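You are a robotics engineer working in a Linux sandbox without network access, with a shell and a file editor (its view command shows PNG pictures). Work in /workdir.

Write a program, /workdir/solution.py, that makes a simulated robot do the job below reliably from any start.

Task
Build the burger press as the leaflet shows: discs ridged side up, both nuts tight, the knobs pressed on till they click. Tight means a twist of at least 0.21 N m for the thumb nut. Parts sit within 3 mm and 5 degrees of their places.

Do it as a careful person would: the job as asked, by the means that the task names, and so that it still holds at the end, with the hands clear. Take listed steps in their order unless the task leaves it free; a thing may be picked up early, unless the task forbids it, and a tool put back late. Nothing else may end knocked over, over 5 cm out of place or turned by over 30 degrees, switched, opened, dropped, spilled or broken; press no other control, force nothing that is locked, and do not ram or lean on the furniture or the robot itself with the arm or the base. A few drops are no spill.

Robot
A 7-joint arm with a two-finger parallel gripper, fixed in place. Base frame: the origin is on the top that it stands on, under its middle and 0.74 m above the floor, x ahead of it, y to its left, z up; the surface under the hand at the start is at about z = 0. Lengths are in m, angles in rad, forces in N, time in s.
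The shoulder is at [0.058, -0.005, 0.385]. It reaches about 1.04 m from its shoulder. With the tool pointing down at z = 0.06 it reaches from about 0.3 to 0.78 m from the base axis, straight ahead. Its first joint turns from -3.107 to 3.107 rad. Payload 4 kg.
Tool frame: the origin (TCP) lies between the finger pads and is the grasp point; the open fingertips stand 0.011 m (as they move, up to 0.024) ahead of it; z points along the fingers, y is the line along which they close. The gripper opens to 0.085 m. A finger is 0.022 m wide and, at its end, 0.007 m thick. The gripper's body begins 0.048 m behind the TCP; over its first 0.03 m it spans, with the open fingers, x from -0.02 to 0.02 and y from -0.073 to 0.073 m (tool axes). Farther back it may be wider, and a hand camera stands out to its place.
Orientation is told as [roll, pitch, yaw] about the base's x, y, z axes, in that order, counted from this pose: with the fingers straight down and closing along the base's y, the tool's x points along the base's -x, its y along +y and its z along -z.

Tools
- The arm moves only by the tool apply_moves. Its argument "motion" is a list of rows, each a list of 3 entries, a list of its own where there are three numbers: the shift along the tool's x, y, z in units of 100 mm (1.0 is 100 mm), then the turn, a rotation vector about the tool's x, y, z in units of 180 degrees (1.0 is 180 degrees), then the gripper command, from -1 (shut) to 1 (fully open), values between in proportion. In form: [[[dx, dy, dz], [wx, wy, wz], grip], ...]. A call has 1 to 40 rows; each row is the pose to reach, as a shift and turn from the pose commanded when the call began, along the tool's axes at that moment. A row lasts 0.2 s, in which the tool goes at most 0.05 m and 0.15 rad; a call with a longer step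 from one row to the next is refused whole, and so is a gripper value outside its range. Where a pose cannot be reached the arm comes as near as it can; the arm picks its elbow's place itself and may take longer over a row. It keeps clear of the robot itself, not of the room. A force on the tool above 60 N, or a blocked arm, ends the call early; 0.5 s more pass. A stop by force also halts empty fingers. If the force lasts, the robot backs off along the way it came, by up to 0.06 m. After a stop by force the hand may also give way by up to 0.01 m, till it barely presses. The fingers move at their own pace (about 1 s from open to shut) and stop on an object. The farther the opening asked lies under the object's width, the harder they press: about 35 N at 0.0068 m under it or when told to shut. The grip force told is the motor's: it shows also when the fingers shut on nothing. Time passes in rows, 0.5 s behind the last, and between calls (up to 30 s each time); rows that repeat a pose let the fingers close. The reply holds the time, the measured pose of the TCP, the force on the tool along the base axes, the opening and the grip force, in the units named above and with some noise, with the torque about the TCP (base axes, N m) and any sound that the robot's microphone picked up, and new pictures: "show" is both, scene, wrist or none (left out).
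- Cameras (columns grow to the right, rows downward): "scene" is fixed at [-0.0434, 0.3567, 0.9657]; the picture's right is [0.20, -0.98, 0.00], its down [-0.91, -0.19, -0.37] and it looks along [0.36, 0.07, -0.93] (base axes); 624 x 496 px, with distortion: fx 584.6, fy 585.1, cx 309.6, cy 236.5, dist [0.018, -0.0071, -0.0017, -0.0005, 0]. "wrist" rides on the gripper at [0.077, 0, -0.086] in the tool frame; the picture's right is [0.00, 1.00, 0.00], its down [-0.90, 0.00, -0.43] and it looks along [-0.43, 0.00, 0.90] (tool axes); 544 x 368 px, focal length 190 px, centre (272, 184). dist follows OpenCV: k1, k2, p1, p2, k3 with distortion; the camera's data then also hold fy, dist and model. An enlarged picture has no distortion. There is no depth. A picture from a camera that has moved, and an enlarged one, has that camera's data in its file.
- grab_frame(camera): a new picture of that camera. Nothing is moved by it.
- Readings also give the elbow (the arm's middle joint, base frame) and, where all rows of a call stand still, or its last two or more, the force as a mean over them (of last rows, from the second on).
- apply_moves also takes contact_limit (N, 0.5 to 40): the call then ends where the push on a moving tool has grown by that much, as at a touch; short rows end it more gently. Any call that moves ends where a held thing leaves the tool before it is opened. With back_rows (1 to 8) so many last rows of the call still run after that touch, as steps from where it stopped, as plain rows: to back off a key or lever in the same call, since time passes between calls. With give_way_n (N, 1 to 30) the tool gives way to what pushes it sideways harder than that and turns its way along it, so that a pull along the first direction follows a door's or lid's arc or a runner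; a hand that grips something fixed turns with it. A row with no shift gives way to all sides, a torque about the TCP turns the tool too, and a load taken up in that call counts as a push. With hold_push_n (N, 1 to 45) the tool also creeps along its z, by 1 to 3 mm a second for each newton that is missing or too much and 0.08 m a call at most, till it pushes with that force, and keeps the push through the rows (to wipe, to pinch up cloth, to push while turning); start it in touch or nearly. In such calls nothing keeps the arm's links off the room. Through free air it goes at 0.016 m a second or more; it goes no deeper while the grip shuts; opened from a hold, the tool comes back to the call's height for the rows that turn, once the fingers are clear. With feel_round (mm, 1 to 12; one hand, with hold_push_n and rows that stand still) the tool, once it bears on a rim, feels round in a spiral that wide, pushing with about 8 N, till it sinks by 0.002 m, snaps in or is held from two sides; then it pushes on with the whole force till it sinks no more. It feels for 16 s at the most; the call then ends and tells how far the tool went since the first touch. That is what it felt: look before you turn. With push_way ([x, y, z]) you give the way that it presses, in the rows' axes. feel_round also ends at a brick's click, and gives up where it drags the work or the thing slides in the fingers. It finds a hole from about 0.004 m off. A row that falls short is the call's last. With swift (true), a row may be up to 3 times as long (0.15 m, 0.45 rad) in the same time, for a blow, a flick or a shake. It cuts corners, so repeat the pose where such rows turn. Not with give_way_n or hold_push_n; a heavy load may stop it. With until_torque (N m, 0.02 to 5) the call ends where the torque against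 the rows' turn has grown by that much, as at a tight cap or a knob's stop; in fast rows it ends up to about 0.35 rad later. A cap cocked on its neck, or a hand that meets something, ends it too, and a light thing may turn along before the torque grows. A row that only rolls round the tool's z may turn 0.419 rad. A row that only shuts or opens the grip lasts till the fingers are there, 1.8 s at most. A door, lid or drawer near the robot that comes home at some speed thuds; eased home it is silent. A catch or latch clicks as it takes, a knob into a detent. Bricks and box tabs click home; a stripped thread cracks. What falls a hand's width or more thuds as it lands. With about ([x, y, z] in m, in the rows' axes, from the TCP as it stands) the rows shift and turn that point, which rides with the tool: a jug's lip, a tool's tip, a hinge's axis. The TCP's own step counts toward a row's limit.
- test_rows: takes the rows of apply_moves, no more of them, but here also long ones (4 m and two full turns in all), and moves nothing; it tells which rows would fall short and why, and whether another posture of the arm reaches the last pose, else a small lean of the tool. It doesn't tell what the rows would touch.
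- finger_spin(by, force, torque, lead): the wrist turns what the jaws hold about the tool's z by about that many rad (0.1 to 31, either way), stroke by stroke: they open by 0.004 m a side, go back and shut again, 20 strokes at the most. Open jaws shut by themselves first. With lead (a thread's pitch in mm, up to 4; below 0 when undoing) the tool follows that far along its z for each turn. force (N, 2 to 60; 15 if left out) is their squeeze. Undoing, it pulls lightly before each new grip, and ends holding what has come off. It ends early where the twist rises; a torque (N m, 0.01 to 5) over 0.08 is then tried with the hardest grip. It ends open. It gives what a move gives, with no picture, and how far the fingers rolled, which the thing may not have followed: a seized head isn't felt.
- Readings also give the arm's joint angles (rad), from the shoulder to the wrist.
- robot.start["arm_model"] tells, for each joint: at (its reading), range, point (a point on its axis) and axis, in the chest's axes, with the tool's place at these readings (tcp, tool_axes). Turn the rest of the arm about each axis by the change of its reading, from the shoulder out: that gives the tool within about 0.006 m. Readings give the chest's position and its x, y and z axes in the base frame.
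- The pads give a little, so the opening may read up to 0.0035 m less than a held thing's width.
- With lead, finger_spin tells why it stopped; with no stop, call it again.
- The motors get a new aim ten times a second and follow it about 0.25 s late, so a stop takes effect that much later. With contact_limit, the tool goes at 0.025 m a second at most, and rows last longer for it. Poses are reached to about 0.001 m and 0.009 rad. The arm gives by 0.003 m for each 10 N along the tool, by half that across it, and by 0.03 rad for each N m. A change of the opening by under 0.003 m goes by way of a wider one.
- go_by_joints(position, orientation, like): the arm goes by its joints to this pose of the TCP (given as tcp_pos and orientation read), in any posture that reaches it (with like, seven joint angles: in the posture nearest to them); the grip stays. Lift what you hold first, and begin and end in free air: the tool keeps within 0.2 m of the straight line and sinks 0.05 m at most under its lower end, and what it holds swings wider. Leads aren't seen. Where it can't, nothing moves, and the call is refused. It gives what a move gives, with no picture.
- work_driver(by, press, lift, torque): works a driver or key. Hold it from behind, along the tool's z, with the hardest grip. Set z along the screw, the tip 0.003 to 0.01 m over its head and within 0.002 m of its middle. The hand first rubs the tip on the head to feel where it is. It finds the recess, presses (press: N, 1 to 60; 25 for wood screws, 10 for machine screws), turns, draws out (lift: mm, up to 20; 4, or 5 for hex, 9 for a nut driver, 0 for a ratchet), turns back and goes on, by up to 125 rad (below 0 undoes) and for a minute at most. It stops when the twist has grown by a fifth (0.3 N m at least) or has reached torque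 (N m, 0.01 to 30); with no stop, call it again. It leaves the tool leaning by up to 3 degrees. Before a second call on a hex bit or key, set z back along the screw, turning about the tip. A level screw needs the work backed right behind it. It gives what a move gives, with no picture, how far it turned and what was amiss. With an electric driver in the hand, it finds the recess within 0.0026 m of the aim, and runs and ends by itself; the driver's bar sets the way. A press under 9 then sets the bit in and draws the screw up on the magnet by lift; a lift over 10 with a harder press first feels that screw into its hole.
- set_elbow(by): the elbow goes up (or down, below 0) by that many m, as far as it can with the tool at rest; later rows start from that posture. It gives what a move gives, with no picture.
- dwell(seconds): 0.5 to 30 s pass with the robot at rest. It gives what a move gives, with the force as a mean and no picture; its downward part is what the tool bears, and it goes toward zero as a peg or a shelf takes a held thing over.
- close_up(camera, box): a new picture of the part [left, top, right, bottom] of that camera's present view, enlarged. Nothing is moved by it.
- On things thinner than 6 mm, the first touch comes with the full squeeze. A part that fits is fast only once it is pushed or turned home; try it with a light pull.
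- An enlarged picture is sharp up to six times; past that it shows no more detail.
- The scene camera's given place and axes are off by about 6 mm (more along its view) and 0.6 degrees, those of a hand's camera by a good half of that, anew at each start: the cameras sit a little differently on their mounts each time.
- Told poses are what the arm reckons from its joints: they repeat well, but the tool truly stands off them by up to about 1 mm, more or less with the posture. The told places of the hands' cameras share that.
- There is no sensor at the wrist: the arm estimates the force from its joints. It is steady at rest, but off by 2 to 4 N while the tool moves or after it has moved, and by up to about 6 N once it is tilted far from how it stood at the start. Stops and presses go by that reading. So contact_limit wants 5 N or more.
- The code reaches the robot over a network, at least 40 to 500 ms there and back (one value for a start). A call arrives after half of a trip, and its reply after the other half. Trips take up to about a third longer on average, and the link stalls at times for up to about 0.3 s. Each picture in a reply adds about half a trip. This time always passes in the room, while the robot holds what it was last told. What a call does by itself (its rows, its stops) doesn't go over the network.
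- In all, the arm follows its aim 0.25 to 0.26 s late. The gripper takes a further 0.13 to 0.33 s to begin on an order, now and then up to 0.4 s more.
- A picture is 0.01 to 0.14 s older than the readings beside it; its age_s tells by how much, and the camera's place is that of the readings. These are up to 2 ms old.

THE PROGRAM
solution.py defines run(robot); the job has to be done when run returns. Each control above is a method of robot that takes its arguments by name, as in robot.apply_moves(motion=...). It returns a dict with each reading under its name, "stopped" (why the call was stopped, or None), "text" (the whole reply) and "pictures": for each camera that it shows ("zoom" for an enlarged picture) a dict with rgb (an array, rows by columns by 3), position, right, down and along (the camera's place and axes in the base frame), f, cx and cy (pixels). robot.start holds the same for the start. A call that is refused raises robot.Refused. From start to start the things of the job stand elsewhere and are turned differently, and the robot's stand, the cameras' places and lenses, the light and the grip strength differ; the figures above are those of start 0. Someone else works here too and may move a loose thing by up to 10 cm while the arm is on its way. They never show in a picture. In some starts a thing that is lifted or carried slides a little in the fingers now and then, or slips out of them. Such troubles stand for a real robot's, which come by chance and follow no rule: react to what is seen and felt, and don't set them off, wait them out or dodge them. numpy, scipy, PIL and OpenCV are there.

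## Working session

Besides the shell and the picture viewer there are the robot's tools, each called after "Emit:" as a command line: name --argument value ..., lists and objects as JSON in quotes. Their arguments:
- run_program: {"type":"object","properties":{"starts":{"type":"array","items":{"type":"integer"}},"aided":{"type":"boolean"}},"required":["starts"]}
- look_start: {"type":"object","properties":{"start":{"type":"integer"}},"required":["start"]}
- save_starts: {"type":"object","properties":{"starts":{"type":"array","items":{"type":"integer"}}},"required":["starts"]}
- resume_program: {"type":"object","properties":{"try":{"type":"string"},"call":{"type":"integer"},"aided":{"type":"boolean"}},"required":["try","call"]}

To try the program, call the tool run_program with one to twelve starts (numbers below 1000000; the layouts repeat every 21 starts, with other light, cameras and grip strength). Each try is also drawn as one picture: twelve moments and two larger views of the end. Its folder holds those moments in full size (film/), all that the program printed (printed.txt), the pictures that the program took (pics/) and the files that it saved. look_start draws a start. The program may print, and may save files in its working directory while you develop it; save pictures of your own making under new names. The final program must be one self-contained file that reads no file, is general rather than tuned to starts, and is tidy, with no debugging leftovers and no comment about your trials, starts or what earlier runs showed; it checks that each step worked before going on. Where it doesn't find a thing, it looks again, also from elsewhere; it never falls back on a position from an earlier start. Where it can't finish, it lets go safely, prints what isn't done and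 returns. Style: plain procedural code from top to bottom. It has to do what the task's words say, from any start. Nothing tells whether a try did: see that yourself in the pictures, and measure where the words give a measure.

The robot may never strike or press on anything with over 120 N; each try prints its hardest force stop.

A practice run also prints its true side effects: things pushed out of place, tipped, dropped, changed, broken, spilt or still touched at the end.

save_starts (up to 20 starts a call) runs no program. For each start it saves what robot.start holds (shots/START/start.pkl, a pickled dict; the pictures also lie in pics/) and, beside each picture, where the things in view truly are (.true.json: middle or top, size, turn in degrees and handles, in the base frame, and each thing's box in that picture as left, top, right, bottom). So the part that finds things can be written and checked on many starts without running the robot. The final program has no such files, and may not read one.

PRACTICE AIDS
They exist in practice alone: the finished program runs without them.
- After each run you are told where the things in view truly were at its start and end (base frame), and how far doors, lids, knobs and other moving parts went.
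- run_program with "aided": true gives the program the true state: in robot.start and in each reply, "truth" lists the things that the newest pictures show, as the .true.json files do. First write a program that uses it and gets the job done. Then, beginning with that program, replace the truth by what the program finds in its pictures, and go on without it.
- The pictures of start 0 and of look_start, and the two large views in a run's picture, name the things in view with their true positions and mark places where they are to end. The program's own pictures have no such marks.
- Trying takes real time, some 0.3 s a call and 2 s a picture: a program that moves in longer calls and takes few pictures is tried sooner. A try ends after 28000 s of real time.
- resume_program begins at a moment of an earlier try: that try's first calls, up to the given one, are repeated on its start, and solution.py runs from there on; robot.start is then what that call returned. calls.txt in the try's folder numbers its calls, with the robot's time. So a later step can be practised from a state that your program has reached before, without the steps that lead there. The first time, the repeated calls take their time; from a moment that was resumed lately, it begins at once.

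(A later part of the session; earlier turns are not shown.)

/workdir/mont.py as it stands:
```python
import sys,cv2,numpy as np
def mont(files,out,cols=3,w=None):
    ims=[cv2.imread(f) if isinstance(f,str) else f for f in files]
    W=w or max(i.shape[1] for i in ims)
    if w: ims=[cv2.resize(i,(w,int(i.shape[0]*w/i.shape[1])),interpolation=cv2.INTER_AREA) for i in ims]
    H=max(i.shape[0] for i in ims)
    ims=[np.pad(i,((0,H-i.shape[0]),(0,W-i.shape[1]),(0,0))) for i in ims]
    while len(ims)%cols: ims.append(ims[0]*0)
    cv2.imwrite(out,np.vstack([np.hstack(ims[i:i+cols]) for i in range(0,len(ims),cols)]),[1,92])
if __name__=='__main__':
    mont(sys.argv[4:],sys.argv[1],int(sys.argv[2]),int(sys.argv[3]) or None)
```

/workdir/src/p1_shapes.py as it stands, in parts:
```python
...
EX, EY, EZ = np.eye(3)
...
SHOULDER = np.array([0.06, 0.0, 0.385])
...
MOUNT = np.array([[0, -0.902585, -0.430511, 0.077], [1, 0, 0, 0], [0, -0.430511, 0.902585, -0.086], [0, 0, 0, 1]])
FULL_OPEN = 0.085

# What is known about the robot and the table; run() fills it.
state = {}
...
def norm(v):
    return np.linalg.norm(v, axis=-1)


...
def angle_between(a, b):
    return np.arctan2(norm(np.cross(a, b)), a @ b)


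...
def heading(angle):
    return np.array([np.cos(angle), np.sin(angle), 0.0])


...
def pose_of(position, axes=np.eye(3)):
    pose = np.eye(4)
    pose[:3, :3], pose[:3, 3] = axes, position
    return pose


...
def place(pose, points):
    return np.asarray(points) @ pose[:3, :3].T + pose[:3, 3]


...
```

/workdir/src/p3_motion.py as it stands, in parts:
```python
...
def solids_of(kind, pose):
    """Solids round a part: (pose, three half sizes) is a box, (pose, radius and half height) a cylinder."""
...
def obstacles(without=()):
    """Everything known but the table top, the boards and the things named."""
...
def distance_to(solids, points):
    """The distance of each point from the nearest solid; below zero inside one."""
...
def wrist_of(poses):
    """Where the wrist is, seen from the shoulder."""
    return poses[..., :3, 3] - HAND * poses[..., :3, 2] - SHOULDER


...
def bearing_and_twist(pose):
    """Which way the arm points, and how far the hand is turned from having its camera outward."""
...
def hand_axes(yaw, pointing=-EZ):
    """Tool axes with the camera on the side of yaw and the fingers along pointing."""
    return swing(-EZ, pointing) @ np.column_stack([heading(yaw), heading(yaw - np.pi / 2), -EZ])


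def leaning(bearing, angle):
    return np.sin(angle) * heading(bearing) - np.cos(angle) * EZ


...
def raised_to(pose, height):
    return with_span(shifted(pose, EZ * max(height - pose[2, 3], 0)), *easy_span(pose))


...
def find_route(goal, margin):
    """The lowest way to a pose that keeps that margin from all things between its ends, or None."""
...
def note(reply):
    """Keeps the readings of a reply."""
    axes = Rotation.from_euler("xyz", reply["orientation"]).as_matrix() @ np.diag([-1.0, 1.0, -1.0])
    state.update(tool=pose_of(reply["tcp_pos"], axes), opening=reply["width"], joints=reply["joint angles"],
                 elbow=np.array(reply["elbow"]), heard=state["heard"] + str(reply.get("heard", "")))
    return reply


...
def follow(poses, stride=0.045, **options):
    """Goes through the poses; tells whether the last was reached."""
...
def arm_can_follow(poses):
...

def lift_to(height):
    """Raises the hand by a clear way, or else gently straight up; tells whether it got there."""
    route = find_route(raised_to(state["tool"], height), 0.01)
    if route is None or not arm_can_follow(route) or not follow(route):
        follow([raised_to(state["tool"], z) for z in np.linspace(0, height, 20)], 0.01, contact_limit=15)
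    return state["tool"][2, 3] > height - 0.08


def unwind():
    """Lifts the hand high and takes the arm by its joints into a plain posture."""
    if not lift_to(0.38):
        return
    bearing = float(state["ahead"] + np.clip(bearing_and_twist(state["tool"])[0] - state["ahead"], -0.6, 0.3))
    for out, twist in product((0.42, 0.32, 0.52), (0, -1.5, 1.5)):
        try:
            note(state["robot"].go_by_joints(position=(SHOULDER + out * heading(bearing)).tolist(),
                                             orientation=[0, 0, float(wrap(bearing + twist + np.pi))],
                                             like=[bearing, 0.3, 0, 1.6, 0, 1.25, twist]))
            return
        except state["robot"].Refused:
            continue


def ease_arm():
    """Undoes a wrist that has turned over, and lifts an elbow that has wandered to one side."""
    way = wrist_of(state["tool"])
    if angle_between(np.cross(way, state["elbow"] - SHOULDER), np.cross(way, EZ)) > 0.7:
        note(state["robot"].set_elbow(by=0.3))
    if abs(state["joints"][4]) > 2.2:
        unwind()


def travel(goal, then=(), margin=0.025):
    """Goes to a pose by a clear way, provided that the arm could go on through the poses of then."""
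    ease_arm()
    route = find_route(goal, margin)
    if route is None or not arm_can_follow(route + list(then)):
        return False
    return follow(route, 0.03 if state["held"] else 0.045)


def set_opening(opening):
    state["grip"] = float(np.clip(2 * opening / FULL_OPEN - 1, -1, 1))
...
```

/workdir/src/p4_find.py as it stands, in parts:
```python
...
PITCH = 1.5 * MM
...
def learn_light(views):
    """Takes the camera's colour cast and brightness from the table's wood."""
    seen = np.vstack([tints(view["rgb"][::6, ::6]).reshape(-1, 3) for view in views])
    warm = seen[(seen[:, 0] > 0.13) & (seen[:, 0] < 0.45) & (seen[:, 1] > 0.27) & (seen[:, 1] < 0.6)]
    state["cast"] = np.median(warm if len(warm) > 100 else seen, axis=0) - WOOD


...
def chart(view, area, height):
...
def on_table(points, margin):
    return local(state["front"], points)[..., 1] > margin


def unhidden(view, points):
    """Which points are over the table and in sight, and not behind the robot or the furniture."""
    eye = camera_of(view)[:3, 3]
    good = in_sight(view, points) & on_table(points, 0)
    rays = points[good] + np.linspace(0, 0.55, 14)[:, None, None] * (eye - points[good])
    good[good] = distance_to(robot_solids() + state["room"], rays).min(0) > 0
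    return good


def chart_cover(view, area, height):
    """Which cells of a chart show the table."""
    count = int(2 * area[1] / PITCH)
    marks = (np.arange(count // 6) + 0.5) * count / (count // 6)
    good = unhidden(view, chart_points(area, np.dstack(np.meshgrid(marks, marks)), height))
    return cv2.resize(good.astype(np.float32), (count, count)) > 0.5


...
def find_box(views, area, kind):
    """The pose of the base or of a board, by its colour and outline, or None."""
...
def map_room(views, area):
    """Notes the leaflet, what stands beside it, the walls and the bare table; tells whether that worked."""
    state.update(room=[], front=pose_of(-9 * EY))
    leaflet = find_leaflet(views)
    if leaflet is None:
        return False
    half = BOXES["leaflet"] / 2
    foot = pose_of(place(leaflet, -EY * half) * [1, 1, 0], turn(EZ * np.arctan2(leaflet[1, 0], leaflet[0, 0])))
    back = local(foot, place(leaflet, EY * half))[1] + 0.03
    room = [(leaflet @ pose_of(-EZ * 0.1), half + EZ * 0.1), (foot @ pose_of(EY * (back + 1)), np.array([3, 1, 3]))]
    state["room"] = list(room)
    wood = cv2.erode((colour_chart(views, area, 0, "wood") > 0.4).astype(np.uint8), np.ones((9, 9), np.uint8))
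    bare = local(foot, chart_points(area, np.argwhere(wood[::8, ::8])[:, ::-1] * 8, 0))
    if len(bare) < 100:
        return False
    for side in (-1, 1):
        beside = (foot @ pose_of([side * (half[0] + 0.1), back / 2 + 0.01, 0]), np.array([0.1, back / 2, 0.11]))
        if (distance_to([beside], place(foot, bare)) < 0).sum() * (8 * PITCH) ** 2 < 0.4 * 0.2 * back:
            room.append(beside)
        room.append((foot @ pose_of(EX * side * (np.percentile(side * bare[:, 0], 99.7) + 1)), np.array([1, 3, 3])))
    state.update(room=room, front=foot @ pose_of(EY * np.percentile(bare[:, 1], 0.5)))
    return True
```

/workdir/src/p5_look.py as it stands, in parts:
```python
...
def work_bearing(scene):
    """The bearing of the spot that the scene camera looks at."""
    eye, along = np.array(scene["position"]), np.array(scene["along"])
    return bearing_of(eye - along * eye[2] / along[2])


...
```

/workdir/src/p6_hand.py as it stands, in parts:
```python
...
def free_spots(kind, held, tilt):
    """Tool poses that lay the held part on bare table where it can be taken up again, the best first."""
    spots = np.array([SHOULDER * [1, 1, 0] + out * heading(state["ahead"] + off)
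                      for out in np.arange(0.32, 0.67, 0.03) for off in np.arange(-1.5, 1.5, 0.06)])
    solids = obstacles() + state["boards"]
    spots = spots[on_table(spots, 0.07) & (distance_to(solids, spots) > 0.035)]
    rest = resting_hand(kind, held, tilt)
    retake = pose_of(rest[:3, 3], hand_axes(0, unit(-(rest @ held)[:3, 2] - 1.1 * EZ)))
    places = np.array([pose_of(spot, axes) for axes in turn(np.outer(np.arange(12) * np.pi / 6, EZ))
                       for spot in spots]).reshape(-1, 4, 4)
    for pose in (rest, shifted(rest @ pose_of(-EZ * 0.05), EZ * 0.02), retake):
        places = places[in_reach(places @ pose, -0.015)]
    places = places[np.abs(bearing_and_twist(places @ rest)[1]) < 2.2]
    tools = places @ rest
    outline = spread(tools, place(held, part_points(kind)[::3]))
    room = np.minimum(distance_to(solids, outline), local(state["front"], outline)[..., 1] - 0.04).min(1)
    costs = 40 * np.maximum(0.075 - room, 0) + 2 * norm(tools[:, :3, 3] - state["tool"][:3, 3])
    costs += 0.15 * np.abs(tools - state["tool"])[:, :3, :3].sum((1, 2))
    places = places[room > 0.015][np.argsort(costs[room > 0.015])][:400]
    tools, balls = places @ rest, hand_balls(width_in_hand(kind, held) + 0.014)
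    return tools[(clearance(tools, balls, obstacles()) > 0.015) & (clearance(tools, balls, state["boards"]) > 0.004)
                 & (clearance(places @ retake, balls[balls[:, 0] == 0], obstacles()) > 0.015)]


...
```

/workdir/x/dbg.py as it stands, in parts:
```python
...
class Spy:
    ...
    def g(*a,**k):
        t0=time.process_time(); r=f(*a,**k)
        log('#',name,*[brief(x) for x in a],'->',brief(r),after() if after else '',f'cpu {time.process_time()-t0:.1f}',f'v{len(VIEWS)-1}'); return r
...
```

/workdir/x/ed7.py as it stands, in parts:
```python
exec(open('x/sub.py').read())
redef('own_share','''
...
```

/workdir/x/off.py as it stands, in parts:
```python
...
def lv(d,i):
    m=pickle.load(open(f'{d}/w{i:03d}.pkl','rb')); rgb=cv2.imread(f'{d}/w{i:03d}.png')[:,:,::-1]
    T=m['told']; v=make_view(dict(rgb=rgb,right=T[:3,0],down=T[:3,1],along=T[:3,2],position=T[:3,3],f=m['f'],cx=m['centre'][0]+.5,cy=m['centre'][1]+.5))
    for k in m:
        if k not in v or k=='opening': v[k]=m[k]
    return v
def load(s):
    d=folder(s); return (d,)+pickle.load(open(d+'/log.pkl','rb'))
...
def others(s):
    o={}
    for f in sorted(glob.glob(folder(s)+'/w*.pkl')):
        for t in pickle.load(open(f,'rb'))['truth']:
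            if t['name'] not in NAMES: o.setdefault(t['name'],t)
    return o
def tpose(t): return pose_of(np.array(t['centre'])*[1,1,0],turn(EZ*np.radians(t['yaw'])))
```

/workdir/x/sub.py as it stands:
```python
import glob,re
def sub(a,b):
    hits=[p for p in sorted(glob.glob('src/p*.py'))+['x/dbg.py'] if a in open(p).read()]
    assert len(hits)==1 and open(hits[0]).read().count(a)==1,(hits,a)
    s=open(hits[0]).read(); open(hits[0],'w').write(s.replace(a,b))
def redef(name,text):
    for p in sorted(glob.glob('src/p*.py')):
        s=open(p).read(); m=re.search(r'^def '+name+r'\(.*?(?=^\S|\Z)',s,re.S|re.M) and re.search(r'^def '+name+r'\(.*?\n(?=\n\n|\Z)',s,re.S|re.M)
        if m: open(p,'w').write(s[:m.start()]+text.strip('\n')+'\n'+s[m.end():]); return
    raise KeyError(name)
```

```bash
cd /workdir; sed -n '183,205p;215,216p;248,250p;283,285p' runs/028_start80/log.txt | cut -c1-260; echo ...; sed -n '341,420p' runs/028_start80/log.txt | grep -v "^   " | cut -c1-200
```

```text
# put_down -> True  cpu 0.0 v38
# put_down -> True  cpu 0.0 v38
[152] apply_ 10  t=199.7 p=[0.2942,0.2718,0.1211] o=[-0.002,-0.002,-2.44] F=[-0.4,-2.2,-0.4] T=[0.39,-0.44,0.0] w=0.0671 g=0.1 q=[0.3,0.8,-0.8,2.1,-2.1,-0.7,2.0]
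   fit nudged disc (v39) <[319.3,219.0,0.4] z[0.103,-0.052,0.993]> moved [ 0.  -0.1  0. ] [0.0826]
# spot_again disc<[315.5,217.8,11.7] z[-0.008,-0.001,-1.0]> v40 -> <[281.0,280.1,14.4] z[0.001,-0.027,1.0]>  cpu 1.6 v40
   fit nudged disc (v41) <[274.9,276.3,12.5] z[-0.001,-0.001,-1.0]> moved [-0. -0.  0.] [0.7702]
[157] apply_ 6  t=205.9 p=[0.1411,0.2835,0.1218] o=[0.003,-0.002,-2.232] F=[0.4,-1.0,-0.5] T=[0.2,-0.21,-0.01] w=0.0671 g=0.1 q=[0.7,0.8,-0.8,2.3,-1.9,-0.6,1.6]
   fit nudged disc (v42) <[274.8,276.1,12.2] z[-0.002,-0.003,-1.0]> moved [ 0.  -0.1  0. ] [0.7436]
   fit nudged disc (v41) <[274.8,276.2,12.2] z[-0.002,-0.003,-1.0]> moved [0.  0.1 0. ] [0.7721]
   fit nudged disc (v42) <[274.8,276.1,12.2] z[-0.002,-0.003,-1.0]> moved [ 0.  -0.1  0. ] [0.7436]
# inspect disc<[274.8,276.2,12.2] z[-0.002,-0.003,-1.0]> -> True  cpu 3.2 v42
# plan_grasps disc<[274.8,276.2,12.2] z[-0.002,-0.003,-1.0]> -> ((<[276.8,277.1,26.0] z[-0.457,-0.209,-0.864]> 0.067) (<[275.0,278.4,26.0] z[-0.05,-0.5,-0.864]> 0.067) (<[274.4,278.4,26.0] z[0.08,-0.496,-0.865]> 0.067) ..12)  cpu 0.7 v42
[160] apply_ 9  t=210.3 p=[0.2998,0.2865,0.0695] o=[0.005,-0.527,-2.719] F=[1.7,-1.5,-1.6] T=[0.28,0.11,-0.14] w=0.0671 g=0.0 q=[0.3,1.3,-0.9,1.6,-2.5,-1.2,2.2]
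   fit nudged disc (v43) <[275.4,276.3,12.2] z[-0.002,-0.003,-1.0]> moved [0.7 0.1 0. ] [0.7104]
[162] apply_ 1  t=211.3 p=[0.2871,0.2821,0.0482] o=[0.007,-0.529,-2.721] F=[0.5,-0.4,-1.8] T=[0.02,0.03,0.08] w=0.0671 g=0.0 q=[0.3,1.3,-0.9,1.6,-2.4,-1.2,2.2]
[163] apply_ 1 {'contact_limit': 9} t=212.9 p=[0.2774,0.2774,0.0254] o=[0.002,-0.522,-2.717] F=[1.6,0.7,-2.0] T=[0.12,0.15,0.05] w=0.0671 g=0.1 q=[0.3,1.3,-0.9,1.6,-2.4,-1.1,2.2]
[164] apply_ 1  t=215.1 p=[0.2775,0.2775,0.0256] o=[0.004,-0.522,-2.717] F=[2.0,0.6,-2.1] T=[0.18,0.18,0.05] w=0.0526 g=36.8 q=[0.3,1.3,-0.9,1.6,-2.4,-1.1,2.2]
[165] apply_ 5  t=216.7 p=[0.2907,0.2833,0.0661] o=[0.003,-0.52,-2.719] F=[1.5,-0.5,-1.4] T=[0.17,0.14,-0.09] w=0.0526 g=37.6 q=[0.2,1.3,-0.9,1.6,-2.4,-1.2,2.2]
# lift_clear -> True  cpu 0.0 v43
# pick_up disc<[274.8,276.2,12.2] z[-0.002,-0.003,-1.0]> -> True  cpu 0.8 v43
# look_in_hand -> True ('disc<[4.2,-0.2,13.5] z[0.496,-0.001,0.868]>', [0.67, 0.67, 0.67, 0.67, 0.3, 0.23]) cpu 0.1 v44
[167] set_el 0 {'by': 0.3} t=219.0 p=[0.291,0.2837,0.0657] o=[0.003,-0.52,-2.719] F=[0.4,-0.8,-1.6] T=[0.15,-0.02,-0.15] w=0.0526 g=38.1 q=[0.5,1.1,-0.4,1.6,-3.0,-1.0,2.7] out of reach, approached as far as the arm can: row 1
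[169] apply_ 9  t=221.6 p=[0.2916,0.2834,0.3801] o=[0.003,-0.52,-2.718] F=[0.5,-0.8,-1.9] T=[0.46,0.13,-0.04] w=0.0526 g=37.5 q=[0.2,0.7,-1.0,1.3,-2.9,-1.8,2.4]
# unwind -> None  cpu 0.0 v44
[180] apply_ 1  t=224.1 p=[0.2917,0.2833,0.3802] o=[0.002,-0.522,-2.718] F=[0.3,0.4,-2.4] T=[0.03,0.15,0.0] w=0.0526 g=36.9 q=[0.2,0.7,-1.0,1.3,-2.9,-1.8,2.4]
# unwind -> None  cpu 0.0 v44
[212] test would fall short: row 15, 16, 17, 18, 19, 20, 21 (row 15: joint 2, 7 at its end (1 is at the shoulder); short by 0.016 m and 0.105 rad; another posture of the arm reaches the last pose)
[214] apply_ 1  t=231.5 p=[0.2917,0.2833,0.3802] o=[0.002,-0.522,-2.718] F=[1.1,0.4,-1.9] T=[0.01,0.22,0.03] w=0.0526 g=38.1 q=[0.2,0.7,-1.0,1.3,-2.9,-1.8,2.4]
# unwind -> None  cpu 0.0 v44
[247] test would fall short: row 16, 17, 18, 19, 20, 21 (row 16: joint 7 at its end (1 is at the shoulder); short by 0.011 m and 0.052 rad; another posture of the arm reaches the last pose)
[249] apply_ 1  t=238.5 p=[0.2917,0.2833,0.3802] o=[0.002,-0.522,-2.718] F=[1.1,0.8,-2.6] T=[0.01,0.26,0.09] w=0.0526 g=37.5 q=[0.2,0.7,-1.0,1.3,-2.9,-1.8,2.4]
...
# unwind -> None  cpu 0.0 v44
[306] apply_ 31  t=256.5 p=[-0.1727,0.3859,0.0693] o=[-0.005,1.052,-0.525] F=[0.1,0.3,-3.8] T=[0.25,0.42,0.15] w=0.0526 g=37.1 q=[0.7,2.0,-1.1,2.3,-0.3,-0.7,2.3]
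# look_in_hand -> True ('disc<[4.2,-0.2,13.6] z[0.495,-0.001,0.869]>', [0.39, 0.39, 0.39, 0.39, 0.19, 0.13]) cpu 0.1 v45
[308] apply_ 9 {'contact_limit': 10} t=259.3 p=[-0.1718,0.3892,0.0351] o=[-0.005,1.052,-0.525] F=[-1.2,0.3,-4.2] T=[0.36,0.35,0.14] w=0.0526 g=37.9 q=[0.6,2.0,-1.0,2.3,-0.2,-0.6,2.3]
[309] apply_ 5 {'contact_limit': 7} t=261.1 p=[-0.1728,0.3895,0.0319] o=[0.004,1.063,-0.52] F=[0.0,0.7,2.7] T=[0.49,0.61,-0.03] w=0.0526 g=37.9 q=[0.6,2.0,-1.0,2.2,-0.2,-0.6,2.3]
[310] apply_ 1  t=263.2 p=[-0.1728,0.3891,0.0328] o=[0.004,1.063,-0.52] F=[-1.0,-0.5,-4.0] T=[0.3,0.44,-0.11] w=0.0655 g=0.0 q=[0.6,2.0,-1.0,2.2,-0.2,-0.6,2.3]
[311] apply_ 4  t=264.6 p=[-0.1351,0.3667,0.0534] o=[-0.004,1.051,-0.525] F=[0.1,0.3,-4.3] T=[0.43,0.51,-0.04] w=0.0655 g=0.0 q=[0.5,1.9,-1.0,2.3,-0.2,-0.5,2.3]
# let_go 0.006 -> disc<[-185.0,396.3,29.0] z[-0.867,0.499,0.01]>  cpu 0.0 v45
# put_down -> True  cpu 4.2 v45
# put_down -> True  cpu 0.0 v45
[312] set_el 0 {'by': 0.3} t=269.0 p=[-0.1352,0.3671,0.0532] o=[-0.002,1.051,-0.524] F=[-1.2,0.2,-3.3] T=[0.24,0.32,-0.08] w=0.0655 g=0.1 q=[1.3,1.4,-0.2,2.4,1.0,-1.2,0.7] out of reach, approached as 
[314] apply_ 10  t=272.0 p=[-0.0983,0.4315,0.145] o=[0.0,-0.002,-1.014] F=[0.2,-0.8,-0.4] T=[0.14,-0.11,0.08] w=0.0655 g=0.0 q=[1.7,0.7,-0.3,1.8,0.3,0.7,-0.1]
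# spot_again disc<[-185.0,396.3,29.0] z[-0.867,0.499,0.01]> v47 -> <[-215.5,420.6,20.5] z[0.003,-0.006,-1.0]>  cpu 0.9 v47
[319] apply_ 6  t=276.2 p=[-0.2725,0.4043,0.1287] o=[0.0,-0.003,-0.988] F=[1.5,-1.0,-1.0] T=[0.37,0.02,0.28] w=0.0655 g=0.1 q=[2.1,0.9,-0.3,1.6,0.3,0.8,-0.4]
# inspect disc<[-216.0,420.0,19.3] z[-0.002,-0.001,-1.0]> -> True  cpu 2.0 v49
# plan_grasps disc<[-216.0,420.0,19.3] z[-0.002,-0.001,-1.0]> -> ((<[-221.2,426.6,27.8] z[0.308,-0.393,-0.866]> 0.067) (<[-219.3,427.7,27.8] z[0.196,-0.46,-0.866]> 0.067) (<[-222.7,425.1,27.8] z[0.399
[322] apply_ 6  t=279.2 p=[-0.2362,0.4471,0.0721] o=[-0.007,-0.524,-0.907] F=[1.9,-0.9,-1.4] T=[0.14,-0.13,-0.16] w=0.0655 g=0.1 q=[2.1,1.4,-0.3,0.7,0.3,1.6,-0.1]
[324] apply_ 1  t=280.5 p=[-0.2291,0.4373,0.0511] o=[-0.003,-0.525,-0.899] F=[0.9,-1.3,-1.0] T=[0.32,-0.08,0.2] w=0.0655 g=0.1 q=[2.1,1.4,-0.3,0.8,0.3,1.6,-0.1]
[325] apply_ 1 {'contact_limit': 9} t=282.2 p=[-0.2208,0.4262,0.0274] o=[-0.003,-0.527,-0.899] F=[0.5,-2.3,-0.7] T=[0.4,-0.15,0.14] w=0.0655 g=0.0 q=[2.1,1.4,-0.3,0.8,0.3,1.5,-0.1]
[326] apply_ 1  t=284.0 p=[-0.2213,0.4263,0.0282] o=[0.005,-0.525,-0.902] F=[0.0,-1.8,-1.2] T=[0.34,-0.16,-0.13] w=0.0526 g=37.2 q=[2.1,1.4,-0.3,0.8,0.3,1.5,-0.1]
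[327] apply_ 5  t=285.6 p=[-0.231,0.4382,0.0681] o=[0.005,-0.525,-0.902] F=[0.0,-2.0,-3.3] T=[0.18,-0.34,0.13] w=0.0526 g=36.9 q=[2.1,1.3,-0.3,0.8,0.3,1.6,-0.1]
# lift_clear -> True  cpu 0.0 v50
# pick_up disc<[-216.0,420.0,19.3] z[-0.002,-0.001,-1.0]> -> True  cpu 0.9 v50
# look_in_hand -> True ('disc<[-2.7,-0.1,12.5] z[0.499,-0.007,0.867]>', [0.64, 0.65, 0.65, 0.65, 0.28, 0.23]) cpu 0.1 v51
[330] apply_ 16  t=290.0 p=[-0.1918,0.4163,0.0744] o=[-0.035,1.049,-0.551] F=[-0.6,1.1,-5.8] T=[0.19,0.23,0.29] w=0.0526 g=37.4 q=[1.2,1.4,-0.5,2.3,0.7,-0.9,0.7]
# look_in_hand -> True ('disc<[-2.7,-0.1,12.7] z[0.499,-0.007,0.866]>', [0.37, 0.37, 0.37, 0.37, 0.2, 0.08]) cpu 0.1 v52
[332] apply_ 9 {'contact_limit': 10} t=292.8 p=[-0.1915,0.4158,0.0402] o=[-0.033,1.047,-0.543] F=[-1.9,0.1,-4.2] T=[0.27,0.3,0.03] w=0.0526 g=37.5 q=[1.2,1.4,-0.5,2.2,0.8,-0.9,0.8]
[333] apply_ 5 {'contact_limit': 7} t=294.4 p=[-0.194,0.416,0.0372] o=[-0.017,1.054,-0.525] F=[-2.5,-1.3,4.8] T=[0.22,0.17,-0.05] w=0.0526 g=38.0 q=[1.2,1.5,-0.5,2.2,0.8,-0.9,0.8]
[334] apply_ 1  t=296.4 p=[-0.1943,0.4158,0.0379] o=[-0.019,1.054,-0.527] F=[-0.7,0.6,-3.2] T=[0.23,0.2,0.11] w=0.0647 g=0.1 q=[1.2,1.5,-0.5,2.2,0.8,-0.9,0.8]
[335] apply_ 4  t=297.9 p=[-0.1544,0.3955,0.0588] o=[-0.021,1.045,-0.537] F=[-2.2,-1.0,-4.8] T=[0.39,0.34,-0.21] w=0.0647 g=0.1 q=[1.1,1.4,-0.4,2.3,0.8,-0.9,0.8]
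# let_go 0.006 -> disc<[-202.5,420.6,28.6] z[-0.876,0.482,0.006]>  cpu 0.0 v52
# put_down -> True  cpu 0.2 v52
# put_down -> True  cpu 0.0 v52
[337] apply_ 10  t=300.8 p=[-0.1159,0.4553,0.1442] o=[0.0,0.007,-1.005] F=[0.2,-1.3,-1.6] T=[0.15,-0.06,-0.04] w=0.0647 g=0.0 q=[1.8,0.8,-0.2,1.7,0.2,0.7,0.0]
# spot_again disc<[-202.5,420.6,28.6] z[-0.876,0.482,0.006]> v54 -> <[-224.2,443.7,25.0] z[-0.019,-0.016,1.0]>  cpu 0.7 v54
[342] apply_ 5  t=305.2 p=[-0.2817,0.4277,0.1436] o=[0.005,-0.005,-0.997] F=[0.4,-0.8,-2.3] T=[0.27,0.07,0.09] w=0.0647 g=0.1 q=[2.2,0.9,-0.2,1.5,0.2,0.8,-0.2]
# inspect disc<[-230.9,435.8,19.2] z[0.003,-0.003,-1.0]> -> True  cpu 3.4 v56
# plan_grasps disc<[-230.9,435.8,19.2] z[0.003,-0.003,-1.0]> -> ((<[-236.8,441.9,27.7] z[0.349,-0.363,-0.864]> 0.067) (<[-228.4,425.4,26.1] z[-0.152,0.621,-0.769]> 0.067) (<[-238.1,440.2,27.7] z[0.431
[345] apply_ 6  t=309.4 p=[-0.2544,0.46,0.0714] o=[-0.007,-0.53,-0.806] F=[1.5,-2.4,-1.7] T=[0.29,-0.07,0.14] w=0.0647 g=0.0 q=[2.2,1.4,-0.2,0.5,0.2,1.8,0.1]
[347] apply_ 1  t=310.6 p=[-0.2456,0.4521,0.0512] o=[0.003,-0.529,-0.803] F=[1.1,-2.6,-1.7] T=[0.27,-0.06,-0.01] w=0.0647 g=0.1 q=[2.2,1.4,-0.2,0.6,0.2,1.7,0.1]
[348] apply_ 1 {'contact_limit': 9} t=312.3 p=[-0.2368,0.4418,0.0273] o=[0.005,-0.529,-0.803] F=[1.0,-2.7,-1.1] T=[0.29,-0.15,0.22] w=0.0647 g=0.0 q=[2.2,1.4,-0.2,0.7,0.2,1.6,0.1]
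[349] apply_ 1  t=314.1 p=[-0.2372,0.442,0.028] o=[0.005,-0.529,-0.803] F=[0.2,-4.2,-0.5] T=[0.55,-0.15,0.21] w=0.0526 g=37.5 q=[2.2,1.4,-0.2,0.7,0.2,1.6,0.1]
[350] apply_ 5  t=315.7 p=[-0.2472,0.4521,0.0672] o=[0.005,-0.531,-0.803] F=[-0.3,-2.6,-1.2] T=[0.36,-0.2,0.12] w=0.0526 g=37.1 q=[2.2,1.4,-0.2,0.6,0.2,1.7,0.1]
# lift_clear -> True  cpu 0.0 v57
# pick_up disc<[-230.9,435.8,19.2] z[0.003,-0.003,-1.0]> -> True  cpu 0.8 v57
# look_in_hand -> True ('disc<[-3.3,-0.2,12.4] z[0.503,-0.005,0.864]>', [0.69, 0.69, 0.69, 0.69, 0.34, 0.24]) cpu 0.1 v58
[353] apply_ 16  t=320.2 p=[-0.1932,0.4167,0.0754] o=[-0.028,1.037,-0.551] F=[-2.3,0.4,-3.0] T=[0.14,0.01,-0.04] w=0.0526 g=37.2 q=[1.2,1.4,-0.5,2.3,0.7,-0.8,0.8]
# look_in_hand -> True ('disc<[-3.5,-0.2,12.6] z[0.504,-0.005,0.864]>', [0.38, 0.38, 0.38, 0.38, 0.16, 0.08]) cpu 0.1 v59
[355] apply_ 9 {'contact_limit': 10} t=322.9 p=[-0.1926,0.4164,0.0398] o=[-0.023,1.042,-0.539] F=[-1.7,1.0,-2.8] T=[0.31,0.09,0.0] w=0.0526 g=37.0 q=[1.2,1.5,-0.5,2.2,0.7,-0.8,0.8]
[356] apply_ 5 {'contact_limit': 7} t=324.5 p=[-0.1919,0.4179,0.0378] o=[-0.007,1.051,-0.522] F=[0.5,2.0,3.6] T=[0.41,0.61,-0.07] w=0.0526 g=37.0 q=[1.2,1.5,-0.5,2.2,0.7,-0.8,0.8]
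[357] apply_ 1  t=326.6 p=[-0.1913,0.4179,0.0386] o=[-0.002,1.051,-0.52] F=[-0.9,0.9,-3.8] T=[0.36,0.48,-0.1] w=0.0659 g=0.0 q=[1.2,1.5,-0.5,2.2,0.7,-0.8,0.8]
[358] apply_ 4  t=328.0 p=[-0.154,0.3943,0.0589] o=[-0.005,1.042,-0.524] F=[-1.0,1.3,-2.6] T=[0.17,0.26,0.0] w=0.0659 g=0.0 q=[1.1,1.4,-0.5,2.3,0.8,-0.8,0.9]
# let_go 0.006 -> disc<[-200.0,422.3,28.5] z[-0.872,0.489,0.008]>  cpu 0.0 v59
# put_down -> True  cpu 0.3 v59
# put_down -> True  cpu 0.0 v59
[360] apply_ 10  t=330.8 p=[-0.1132,0.4573,0.144] o=[-0.008,0.0,-1.012] F=[1.8,0.0,-0.5] T=[0.1,-0.02,-0.03] w=0.0659 g=0.1 q=[1.8,0.8,-0.1,1.7,0.1,0.7,0.1]
[363] apply_ 5  t=332.8 p=[-0.2637,0.4145,0.1455] o=[0.007,-0.004,-1.011] F=[1.6,-0.1,-0.4] T=[0.18,0.0,0.03] w=0.0659 g=0.3 q=[2.2,0.8,-0.1,1.5,0.1,0.8,-0.2]
# inspect disc<[-201.7,424.8,31.7] z[-0.861,0.5,-0.099]> -> True  cpu 1.5 v61
# plan_grasps disc<[-201.7,424.8,31.7] z[-0.861,0.5,-0.099]> -> ((<[-221.6,436.5,41.3] z[0.504,-0.293,-0.812]> 0.067) (<[-210.7,430.1,47.3] z[0.233,-0.136,-0.963]> 0.067) (<[-208.2,428.7,47.8] z[0.085
[366] apply_ 8  t=337.6 p=[-0.2489,0.4529,0.0865] o=[-0.004,-0.623,-0.523] F=[0.7,-3.6,-0.9] T=[0.49,-0.02,0.3] w=0.0659 g=0.1 q=[2.3,1.4,-0.1,0.4,0.3,1.8,0.3]
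[368] apply_ 1  t=338.8 p=[-0.2375,0.4451,0.0673] o=[-0.004,-0.623,-0.523] F=[0.6,-2.4,-1.5] T=[0.31,-0.23,0.18] w=0.0659 g=0.2 q=[2.2,1.4,-0.1,0.6,0.3,1.7,0.3]
[369] apply_ 1 {'contact_limit': 9} t=340.7 p=[-0.2213,0.4371,0.0408] o=[0.007,-0.627,-0.537] F=[-0.3,-2.0,-1.1] T=[0.19,-0.17,-0.05] w=0.0659 g=0.1 q=[2.2,1.4,-0.1,0.7,0.3,1.6,0.3]
```

```bash
cd /workdir && python3 mont.py v/m.jpg 3 420 runs/028_start80/w047.png runs/028_start80/w054.png runs/028_start80/film/0[0-3]_*.png; ls runs/028_start80/state_*; sed -n '1135,1146p' runs/028_start80/log.txt | cut -c1-220; grep -h -B2 "^# unwind" runs/028_start{79,81}/log.txt | cut -c1-330
```

```text
runs/028_start80/state_1009.pkl
runs/028_start80/state_102.pkl
runs/028_start80/state_122.pkl
runs/028_start80/state_409.pkl
runs/028_start80/state_456.pkl
runs/028_start80/state_487.pkl
runs/028_start80/state_518.pkl
runs/028_start80/state_543.pkl
runs/028_start80/state_55.pkl
runs/028_start80/state_762.pkl
runs/028_start80/state_793.pkl
runs/028_start80/state_842.pkl
runs/028_start80/state_888.pkl
runs/028_start80/state_978.pkl
# fit_part nut -0.1 -> None  cpu 1.0 v214
CHECKPOINT nut 888
# put_down -> True  cpu 0.0 v214
# put_down -> True  cpu 0.0 v214
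[890] apply_ 11  t=1137.1 p=[0.649,0.3118,0.1231] o=[0.007,-0.002,-2.491] F=[-0.4,0.6,0.1] T=[0.0,-0.23,0.04] w=0.0386 g=0.1 q=[0.8,1.3,1.0,0.9,2.2,-1.3,-2.6]
   fit nudged nut (v215) <[643.7,445.8,0.3] z[0.0,0.01,1.0]> moved [-0. -0.  0.] [0.8521]
   fit nudged nut (v215) <[643.7,445.8,0.3] z[0.0,0.01,1.0]> moved [-0. -0.  0.] [0.8521]
[892] set_el 0 {'by': 0.3} t=1139.5 p=[0.6492,0.3118,0.1234] o=[0.007,0.0,-2.491] F=[0.7,0.0,-0.9] T=[0.14,-0.07,0.14] w=0.0386 g=0.1 q=[0.6,1.1,0.4,0.9,2.8,-1.2,-2.8] out of reach, approached as far as the arm can: row 
[894] apply_ 7  t=1141.8 p=[0.6177,0.2948,0.3799] o=[0.009,0.0,-2.491] F=[0.2,-0.1,-1.8] T=[-0.06,-0.15,-0.11] w=0.0386 g=0.1 q=[0.7,0.9,0.8,0.6,2.6,-1.7,-2.8]
[895] go_by_ 0 {'position': [0.4304564064322831, 0.1978940396608221, 0.385], 'orientation': [0, 0, -2.650968752573248], 'like': [0.4906239010165453, 0.3, 0, 1.6, 0, 1.25, 0]} t=1152.2 p=[0.4309,0.1981,0.3851] o=[0.002,-0
# unwind -> None  cpu 0.0 v215
[897] apply_ 10  t=1155.0 p=[0.5722,0.4677,0.1445] o=[-0.003,0.005,-2.487] F=[-0.6,0.2,-2.3] T=[-0.03,-0.29,-0.01] w=0.0386 g=0.0 q=[0.7,1.2,-0.0,0.7,0.0,1.3,-0.1]
[306] go_by_joints REFUSED it found no way there; nothing moved
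[307] go_by_ 0 {'position': [0.4675561326467691, -0.10147905568150074, 0.385], 'orientation': [0, 0, 1.3975609824559871], 'like': [-0.24403167113380642, 0.3, 0, 1.6, 0, 1.25, -1.5]} t=423.6 p=[0.4682,-0.1015,0.3847] o=[-0.002,-0.002,1.396] F=[0.8,0.8,-0.1] T=[-0.39,0.33,0.23] w=0.0343 g=0.0 q=[-0.2,0.3,0.0,1.6,-0.0,1.3,-1.5]
# unwind -> None  cpu 0.0 v92
--
[196] apply_ 5  t=263.2 p=[0.4251,-0.0396,0.3801] o=[-0.005,0.0,2.398] F=[1.5,-0.9,-0.8] T=[0.12,0.18,-0.08] w=0.0691 g=0.0 q=[-0.6,0.2,-0.6,1.7,-3.0,-1.2,2.4]
[197] go_by_ 0 {'position': [0.4773947050710492, -0.04670824529621988, 0.385], 'orientation': [0, 0, 3.0301520251488547], 'like': [-0.11144062844093833, 0.3, 0, 1.6, 0, 1.25, 0]} t=274.5 p=[0.4774,-0.0462,0.3848] o=[0.0,-0.004,3.035] F=[2.0,-0.7,-1.3] T=[0.14,0.28,-0.08] w=0.0691 g=0.1 q=[-0.1,0.3,0.0,1.6,-0.0,1.3,0.0]
# unwind -> None  cpu 0.0 v63
```

View /workdir/v/m.jpg

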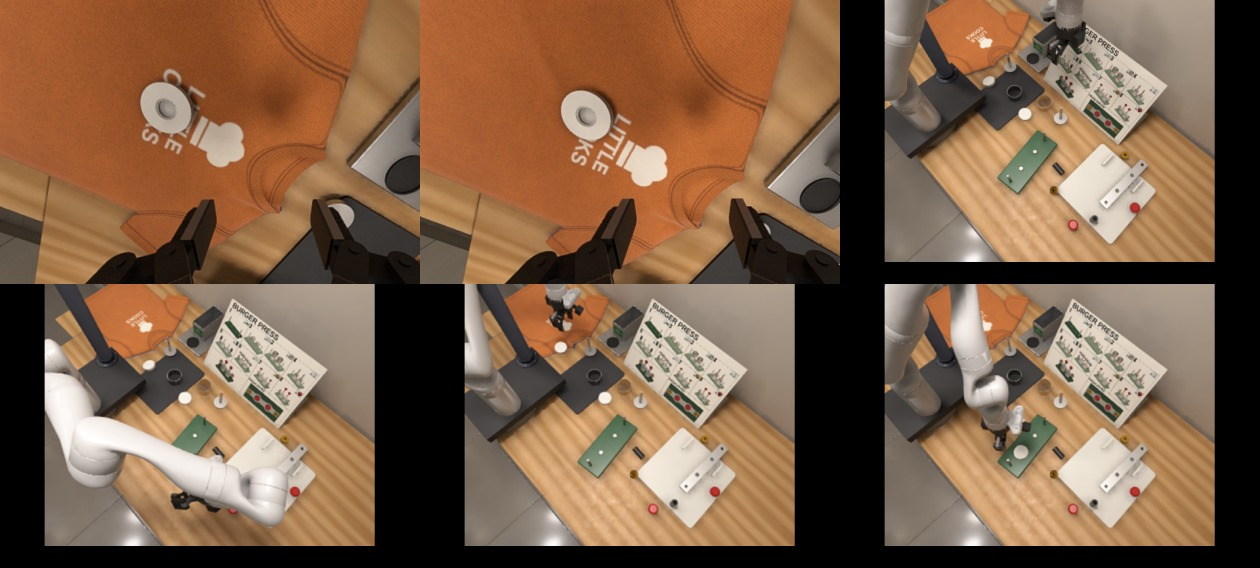

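```bash
cd /workdir && cat > /tmp/e.py <<'E'
exec(open('x/sub.py').read())
redef('unwind','''
def unwind():
    """Lifts the hand high, straightens the wrist and takes the arm by its joints into a plain posture."""
    if not lift_to(0.38):
        return
    bearing, wound = bearing_and_twist(state["tool"])
    bearing = float(state["ahead"] + np.clip(bearing - state["ahead"], -0.6, 0.3))
    position, pointing = SHOULDER + 0.39 * heading(bearing), leaning(bearing, 0.55)
    go_to(pose_of(position, hand_axes(bearing + wound, pointing)))
    for twist in (0, -1.5, 1.5):
        angles = Rotation.from_matrix(hand_axes(bearing + twist, pointing) @ FINGERS_DOWN).as_euler("xyz")
        try:
            note(state["robot"].go_by_joints(position=position.tolist(), orientation=angles.tolist(),
                                             like=[bearing, -0.1, 0, 2.2, 0, 0.5, twist]))
            return
        except state["robot"].Refused:
            continue
''')
sub('''def lift_to(height):
    """Raises the hand by a clear way, or else gently straight up; tells whether it got there."""
    route = find_route(raised_to(state["tool"], height), 0.01)
    if route is None or not arm_can_follow(route) or not follow(route):
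''','''def go_to(goal, then=(), margin=0.025):
    """Goes to a pose by a clear way, provided that the arm could go on through the poses of then."""
    route = find_route(goal, margin)
    if route is None or not arm_can_follow(route + list(then)):
        return False
    return follow(route, 0.03 if state["held"] else 0.045)


def lift_to(height):
    """Raises the hand by a clear way, or else gently straight up; tells whether it got there."""
    if not go_to(raised_to(state["tool"], height), margin=0.01):
''')
redef('travel','''
def travel(goal, then=(), margin=0.025):
    """Lifts an elbow that has wandered to one side and undoes a wrist that has turned over, then goes to the pose."""
    way = wrist_of(state["tool"])
    if angle_between(np.cross(way, state["elbow"] - SHOULDER), np.cross(way, EZ)) > 0.7:
        note(state["robot"].set_elbow(by=0.3))
    if abs(state["joints"][4]) > 2.2:
        unwind()
    return go_to(goal, then, margin)
''')
s=open('src/p3_motion.py').read()
i=s.index('def ease_arm'); j=s.index('def travel'); open('src/p3_motion.py','w').write(s[:i]+s[j:])
sub('@ np.diag([-1.0, 1.0, -1.0])','@ FINGERS_DOWN')
sub('''FULL_OPEN = 0.085
''','''FINGERS_DOWN = np.diag([-1.0, 1.0, -1.0])
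FULL_OPEN = 0.085
''')
sub('''    state.update(room=room, front=foot @ pose_of(EY * np.percentile(bare[:, 1], 0.5)))''','''    state.update(room=room, bare=place(foot, bare), front=foot @ pose_of(EY * np.percentile(bare[:, 1], 0.5)))''')
sub('''    spots = spots[on_table(spots, 0.07) & (distance_to(solids, spots) > 0.035)]
''','''    spots = spots[on_table(spots, 0.07) & on_bare_wood(spots, 0.045) & (distance_to(solids, spots) > 0.035)]
''')
sub('''def unhidden(view, points):''','''def on_bare_wood(points, radius):
    """Which points were seen to have mostly bare table round them."""
    near = np.array([np.sum(norm(state["bare"] - point) < radius) for point in points])
    return near * (8 * PITCH) ** 2 > 0.7 * np.pi * radius ** 2


def unhidden(view, points):''')
E
python3 /tmp/e.py; python3 x/lint.py; cat x/t_room.py | head -30; sed -n 1,40p x/off.py
```

```text
unused ['run']
run undefined {'refusal'}
long []
exec(open('x/off.py').read())
from multiprocessing import Pool
cv2.setNumThreads(1)
def bearing(s):
    st=pickle.load(open(f'shots/{s}/start.pkl','rb'))
    class R: start=st
    return work_bearing(st['pictures']['scene'])
def one(s):
    d,wide,T,out=load(s); fix,got=pickle.load(open(f'x/cache/fine{s}.pkl','rb')); state['camera_fix']=fix if len(sys.argv)<2 else np.eye(4)
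    W=[lv(d,i) for i in wide]; o=others(s); t0=time.time(); area=(SHOULDER+.3*heading(bearing(s)),.9)
    learn_light(W); ok=map_room(W,area)
    if not ok: return f'{s} FAIL'
    L=tpose(o['press leaflet']); foot=state['front']; front=0; e=np.linalg.inv(L)@state['room'][0][0]
    txt=f"{s} foot {np.round(e[:2,3]*1e3)} {np.degrees(e[1,0]):.1f} {[round(float(local(foot,P[:3,3])[0]),2) for P,h in state['room'][2:]]}"
    for k,t in (('base',[t for t in T if t['name']=='press base'][0]),('dark board',o['mould board']),('pale board',o['press parts board'])):
        P=find_box(W,area,k)
        if P is None: txt+=' NONE'; continue
        e=np.linalg.inv(tpose(t))@P; a=np.degrees(turn_vector(e)[2]); a=a if k=='pale board' else (a+90)%180-90
        txt+=f' | {norm(e[:2,3])*1e3:.1f} {a:.1f}'
    if len(sys.argv)<2: pickle.dump({k:state[k] for k in('room','front','cast')}|{'area':area},open(f'x/cache/room{s}.pkl','wb'))
    return txt+f' {time.time()-t0:.0f}s'
if __name__=='__main__':
    for l in Pool(2).map(one,range(21)): print(l)
import sys,pickle,time,glob,os,json; sys.path.insert(0,'.')
exec(''.join(open(f).read() for f in sorted(glob.glob('src/p*.py'))))
from mont import mont
np.set_printoptions(precision=3,suppress=True,linewidth=200)
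NAMES={'ridged disc':'disc','mould ring':'ring','press punch':'punch','spacer sleeve':'sleeve','thumb nut':'nut','punch knob':'knob','press bridge':'bridge','press base':'base'}
state.update(camera_fix=np.eye(4),room=[],things=[],held=None,opening=.085)
def folder(s): return [f for f in glob.glob(f'runs/01[012]_start{s}')][0]
def lv(d,i):
    m=pickle.load(open(f'{d}/w{i:03d}.pkl','rb')); rgb=cv2.imread(f'{d}/w{i:03d}.png')[:,:,::-1]
    T=m['told']; v=make_view(dict(rgb=rgb,right=T[:3,0],down=T[:3,1],along=T[:3,2],position=T[:3,3],f=m['f'],cx=m['centre'][0]+.5,cy=m['centre'][1]+.5))
    for k in m:
        if k not in v or k=='opening': v[k]=m[k]
    return v
def load(s):
    d=folder(s); return (d,)+pickle.load(open(d+'/log.pkl','rb'))
def draw(v,kind,pose,size=300,pad=1.3,ctr=None,half=None,dots=True,text=None):
    e=model_edges(kind,local(pose,camera_of(v)[:3,3])); P=place(pose,e[:,:3]); u=project(v,P)
    c=(u.max(0)+u.min(0))/2 if ctr is None else project(v,ctr); h=half or max(np.ptp(u,axis=0).max()/2*pad,12); k=size/2/h
    M=np.array([[k,0,size/2-k*c[0]],[0,k,size/2-k*c[1]]])
    im=cv2.warpAffine(v['rgb'][:,:,::-1],M,(size,size),flags=cv2.INTER_CUBIC)
    if dots:
      for p in u[in_sight(v,P)]@M[:,:2].T+M[:,2]: cv2.circle(im,(int(p[0]*16),int(p[1]*16)),10,(255,0,255),-1,cv2.LINE_AA,4)
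    if text: cv2.putText(im,text,(2,12),0,.42,(0,0,0),3,cv2.LINE_AA); cv2.putText(im,text,(2,12),0,.42,(255,255,255),1,cv2.LINE_AA)
    return im
def others(s):
    o={}
    for f in sorted(glob.glob(folder(s)+'/w*.pkl')):
        for t in pickle.load(open(f,'rb'))['truth']:
            if t['name'] not in NAMES: o.setdefault(t['name'],t)
    return o
def tpose(t): return pose_of(np.array(t['centre'])*[1,1,0],turn(EZ*np.radians(t['yaw'])))
```

```bash
cd /workdir && export OMP_NUM_THREADS=1 OPENBLAS_NUM_THREADS=1; cat > x/t_bare.py <<'E'
exec(open('x/off.py').read())
from multiprocessing import Pool
cv2.setNumThreads(1)
def one(s):
    d,wide,T,out=load(s); fix,got=pickle.load(open(f'x/cache/fine{s}.pkl','rb')); state['camera_fix']=fix
    ah=work_bearing(pickle.load(open(f'shots/{s}/start.pkl','rb'))['pictures']['scene'])
    W=[lv(d,i) for i in wide]; area=(SHOULDER+.3*heading(ah),.9)
    learn_light(W); map_room(W,area); o=others(s)
    state['boards']=solids_of('dark board',tpose(o['mould board']))+solids_of('pale board',tpose(o['press parts board']))
    state['things']=[dict(kind=g[0],pose=g[3]) for g in got]+[dict(kind='base',pose=find_box(W,area,'base'))]
    spots=np.array([SHOULDER*[1,1,0]+out*heading(ah+off) for out in np.arange(.32,.67,.03) for off in np.arange(-1.5,1.5,.06)])
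    spots=spots[on_table(spots,.07)&(distance_to(obstacles()+state['boards'],spots)>.035)]; ok=on_bare_wood(spots,.045)
    cs=[chart_cover(v,area,0)[...,None] for v in W]; im=(sum(chart(v,area,0)*c.astype(float) for v,c in zip(W,cs))/np.maximum(sum(cs),1)).astype(np.uint8)[...,::-1].copy()
    for p,k in zip(spots,ok): cv2.circle(im,tuple(((p[:2]-area[0][:2]+.9)/PITCH).astype(int).tolist()),6,(0,255,0) if k else (255,0,0),-1)
    im=cv2.resize(im[100:-100,100:-100],(300,300),interpolation=cv2.INTER_AREA); cv2.putText(im,f'{s}: {ok.sum()}/{len(ok)}',(2,14),0,.5,(255,255,255)); return im
if __name__=='__main__':
    ims=Pool(2).map(one,[s for s in range(21) if s!=16])
    cv2.imwrite('v/bare.jpg',np.vstack([np.hstack(ims[i:i+5]) for i in range(0,20,5)]))
E
python3 x/t_bare.py
```

```text
(no output)
```

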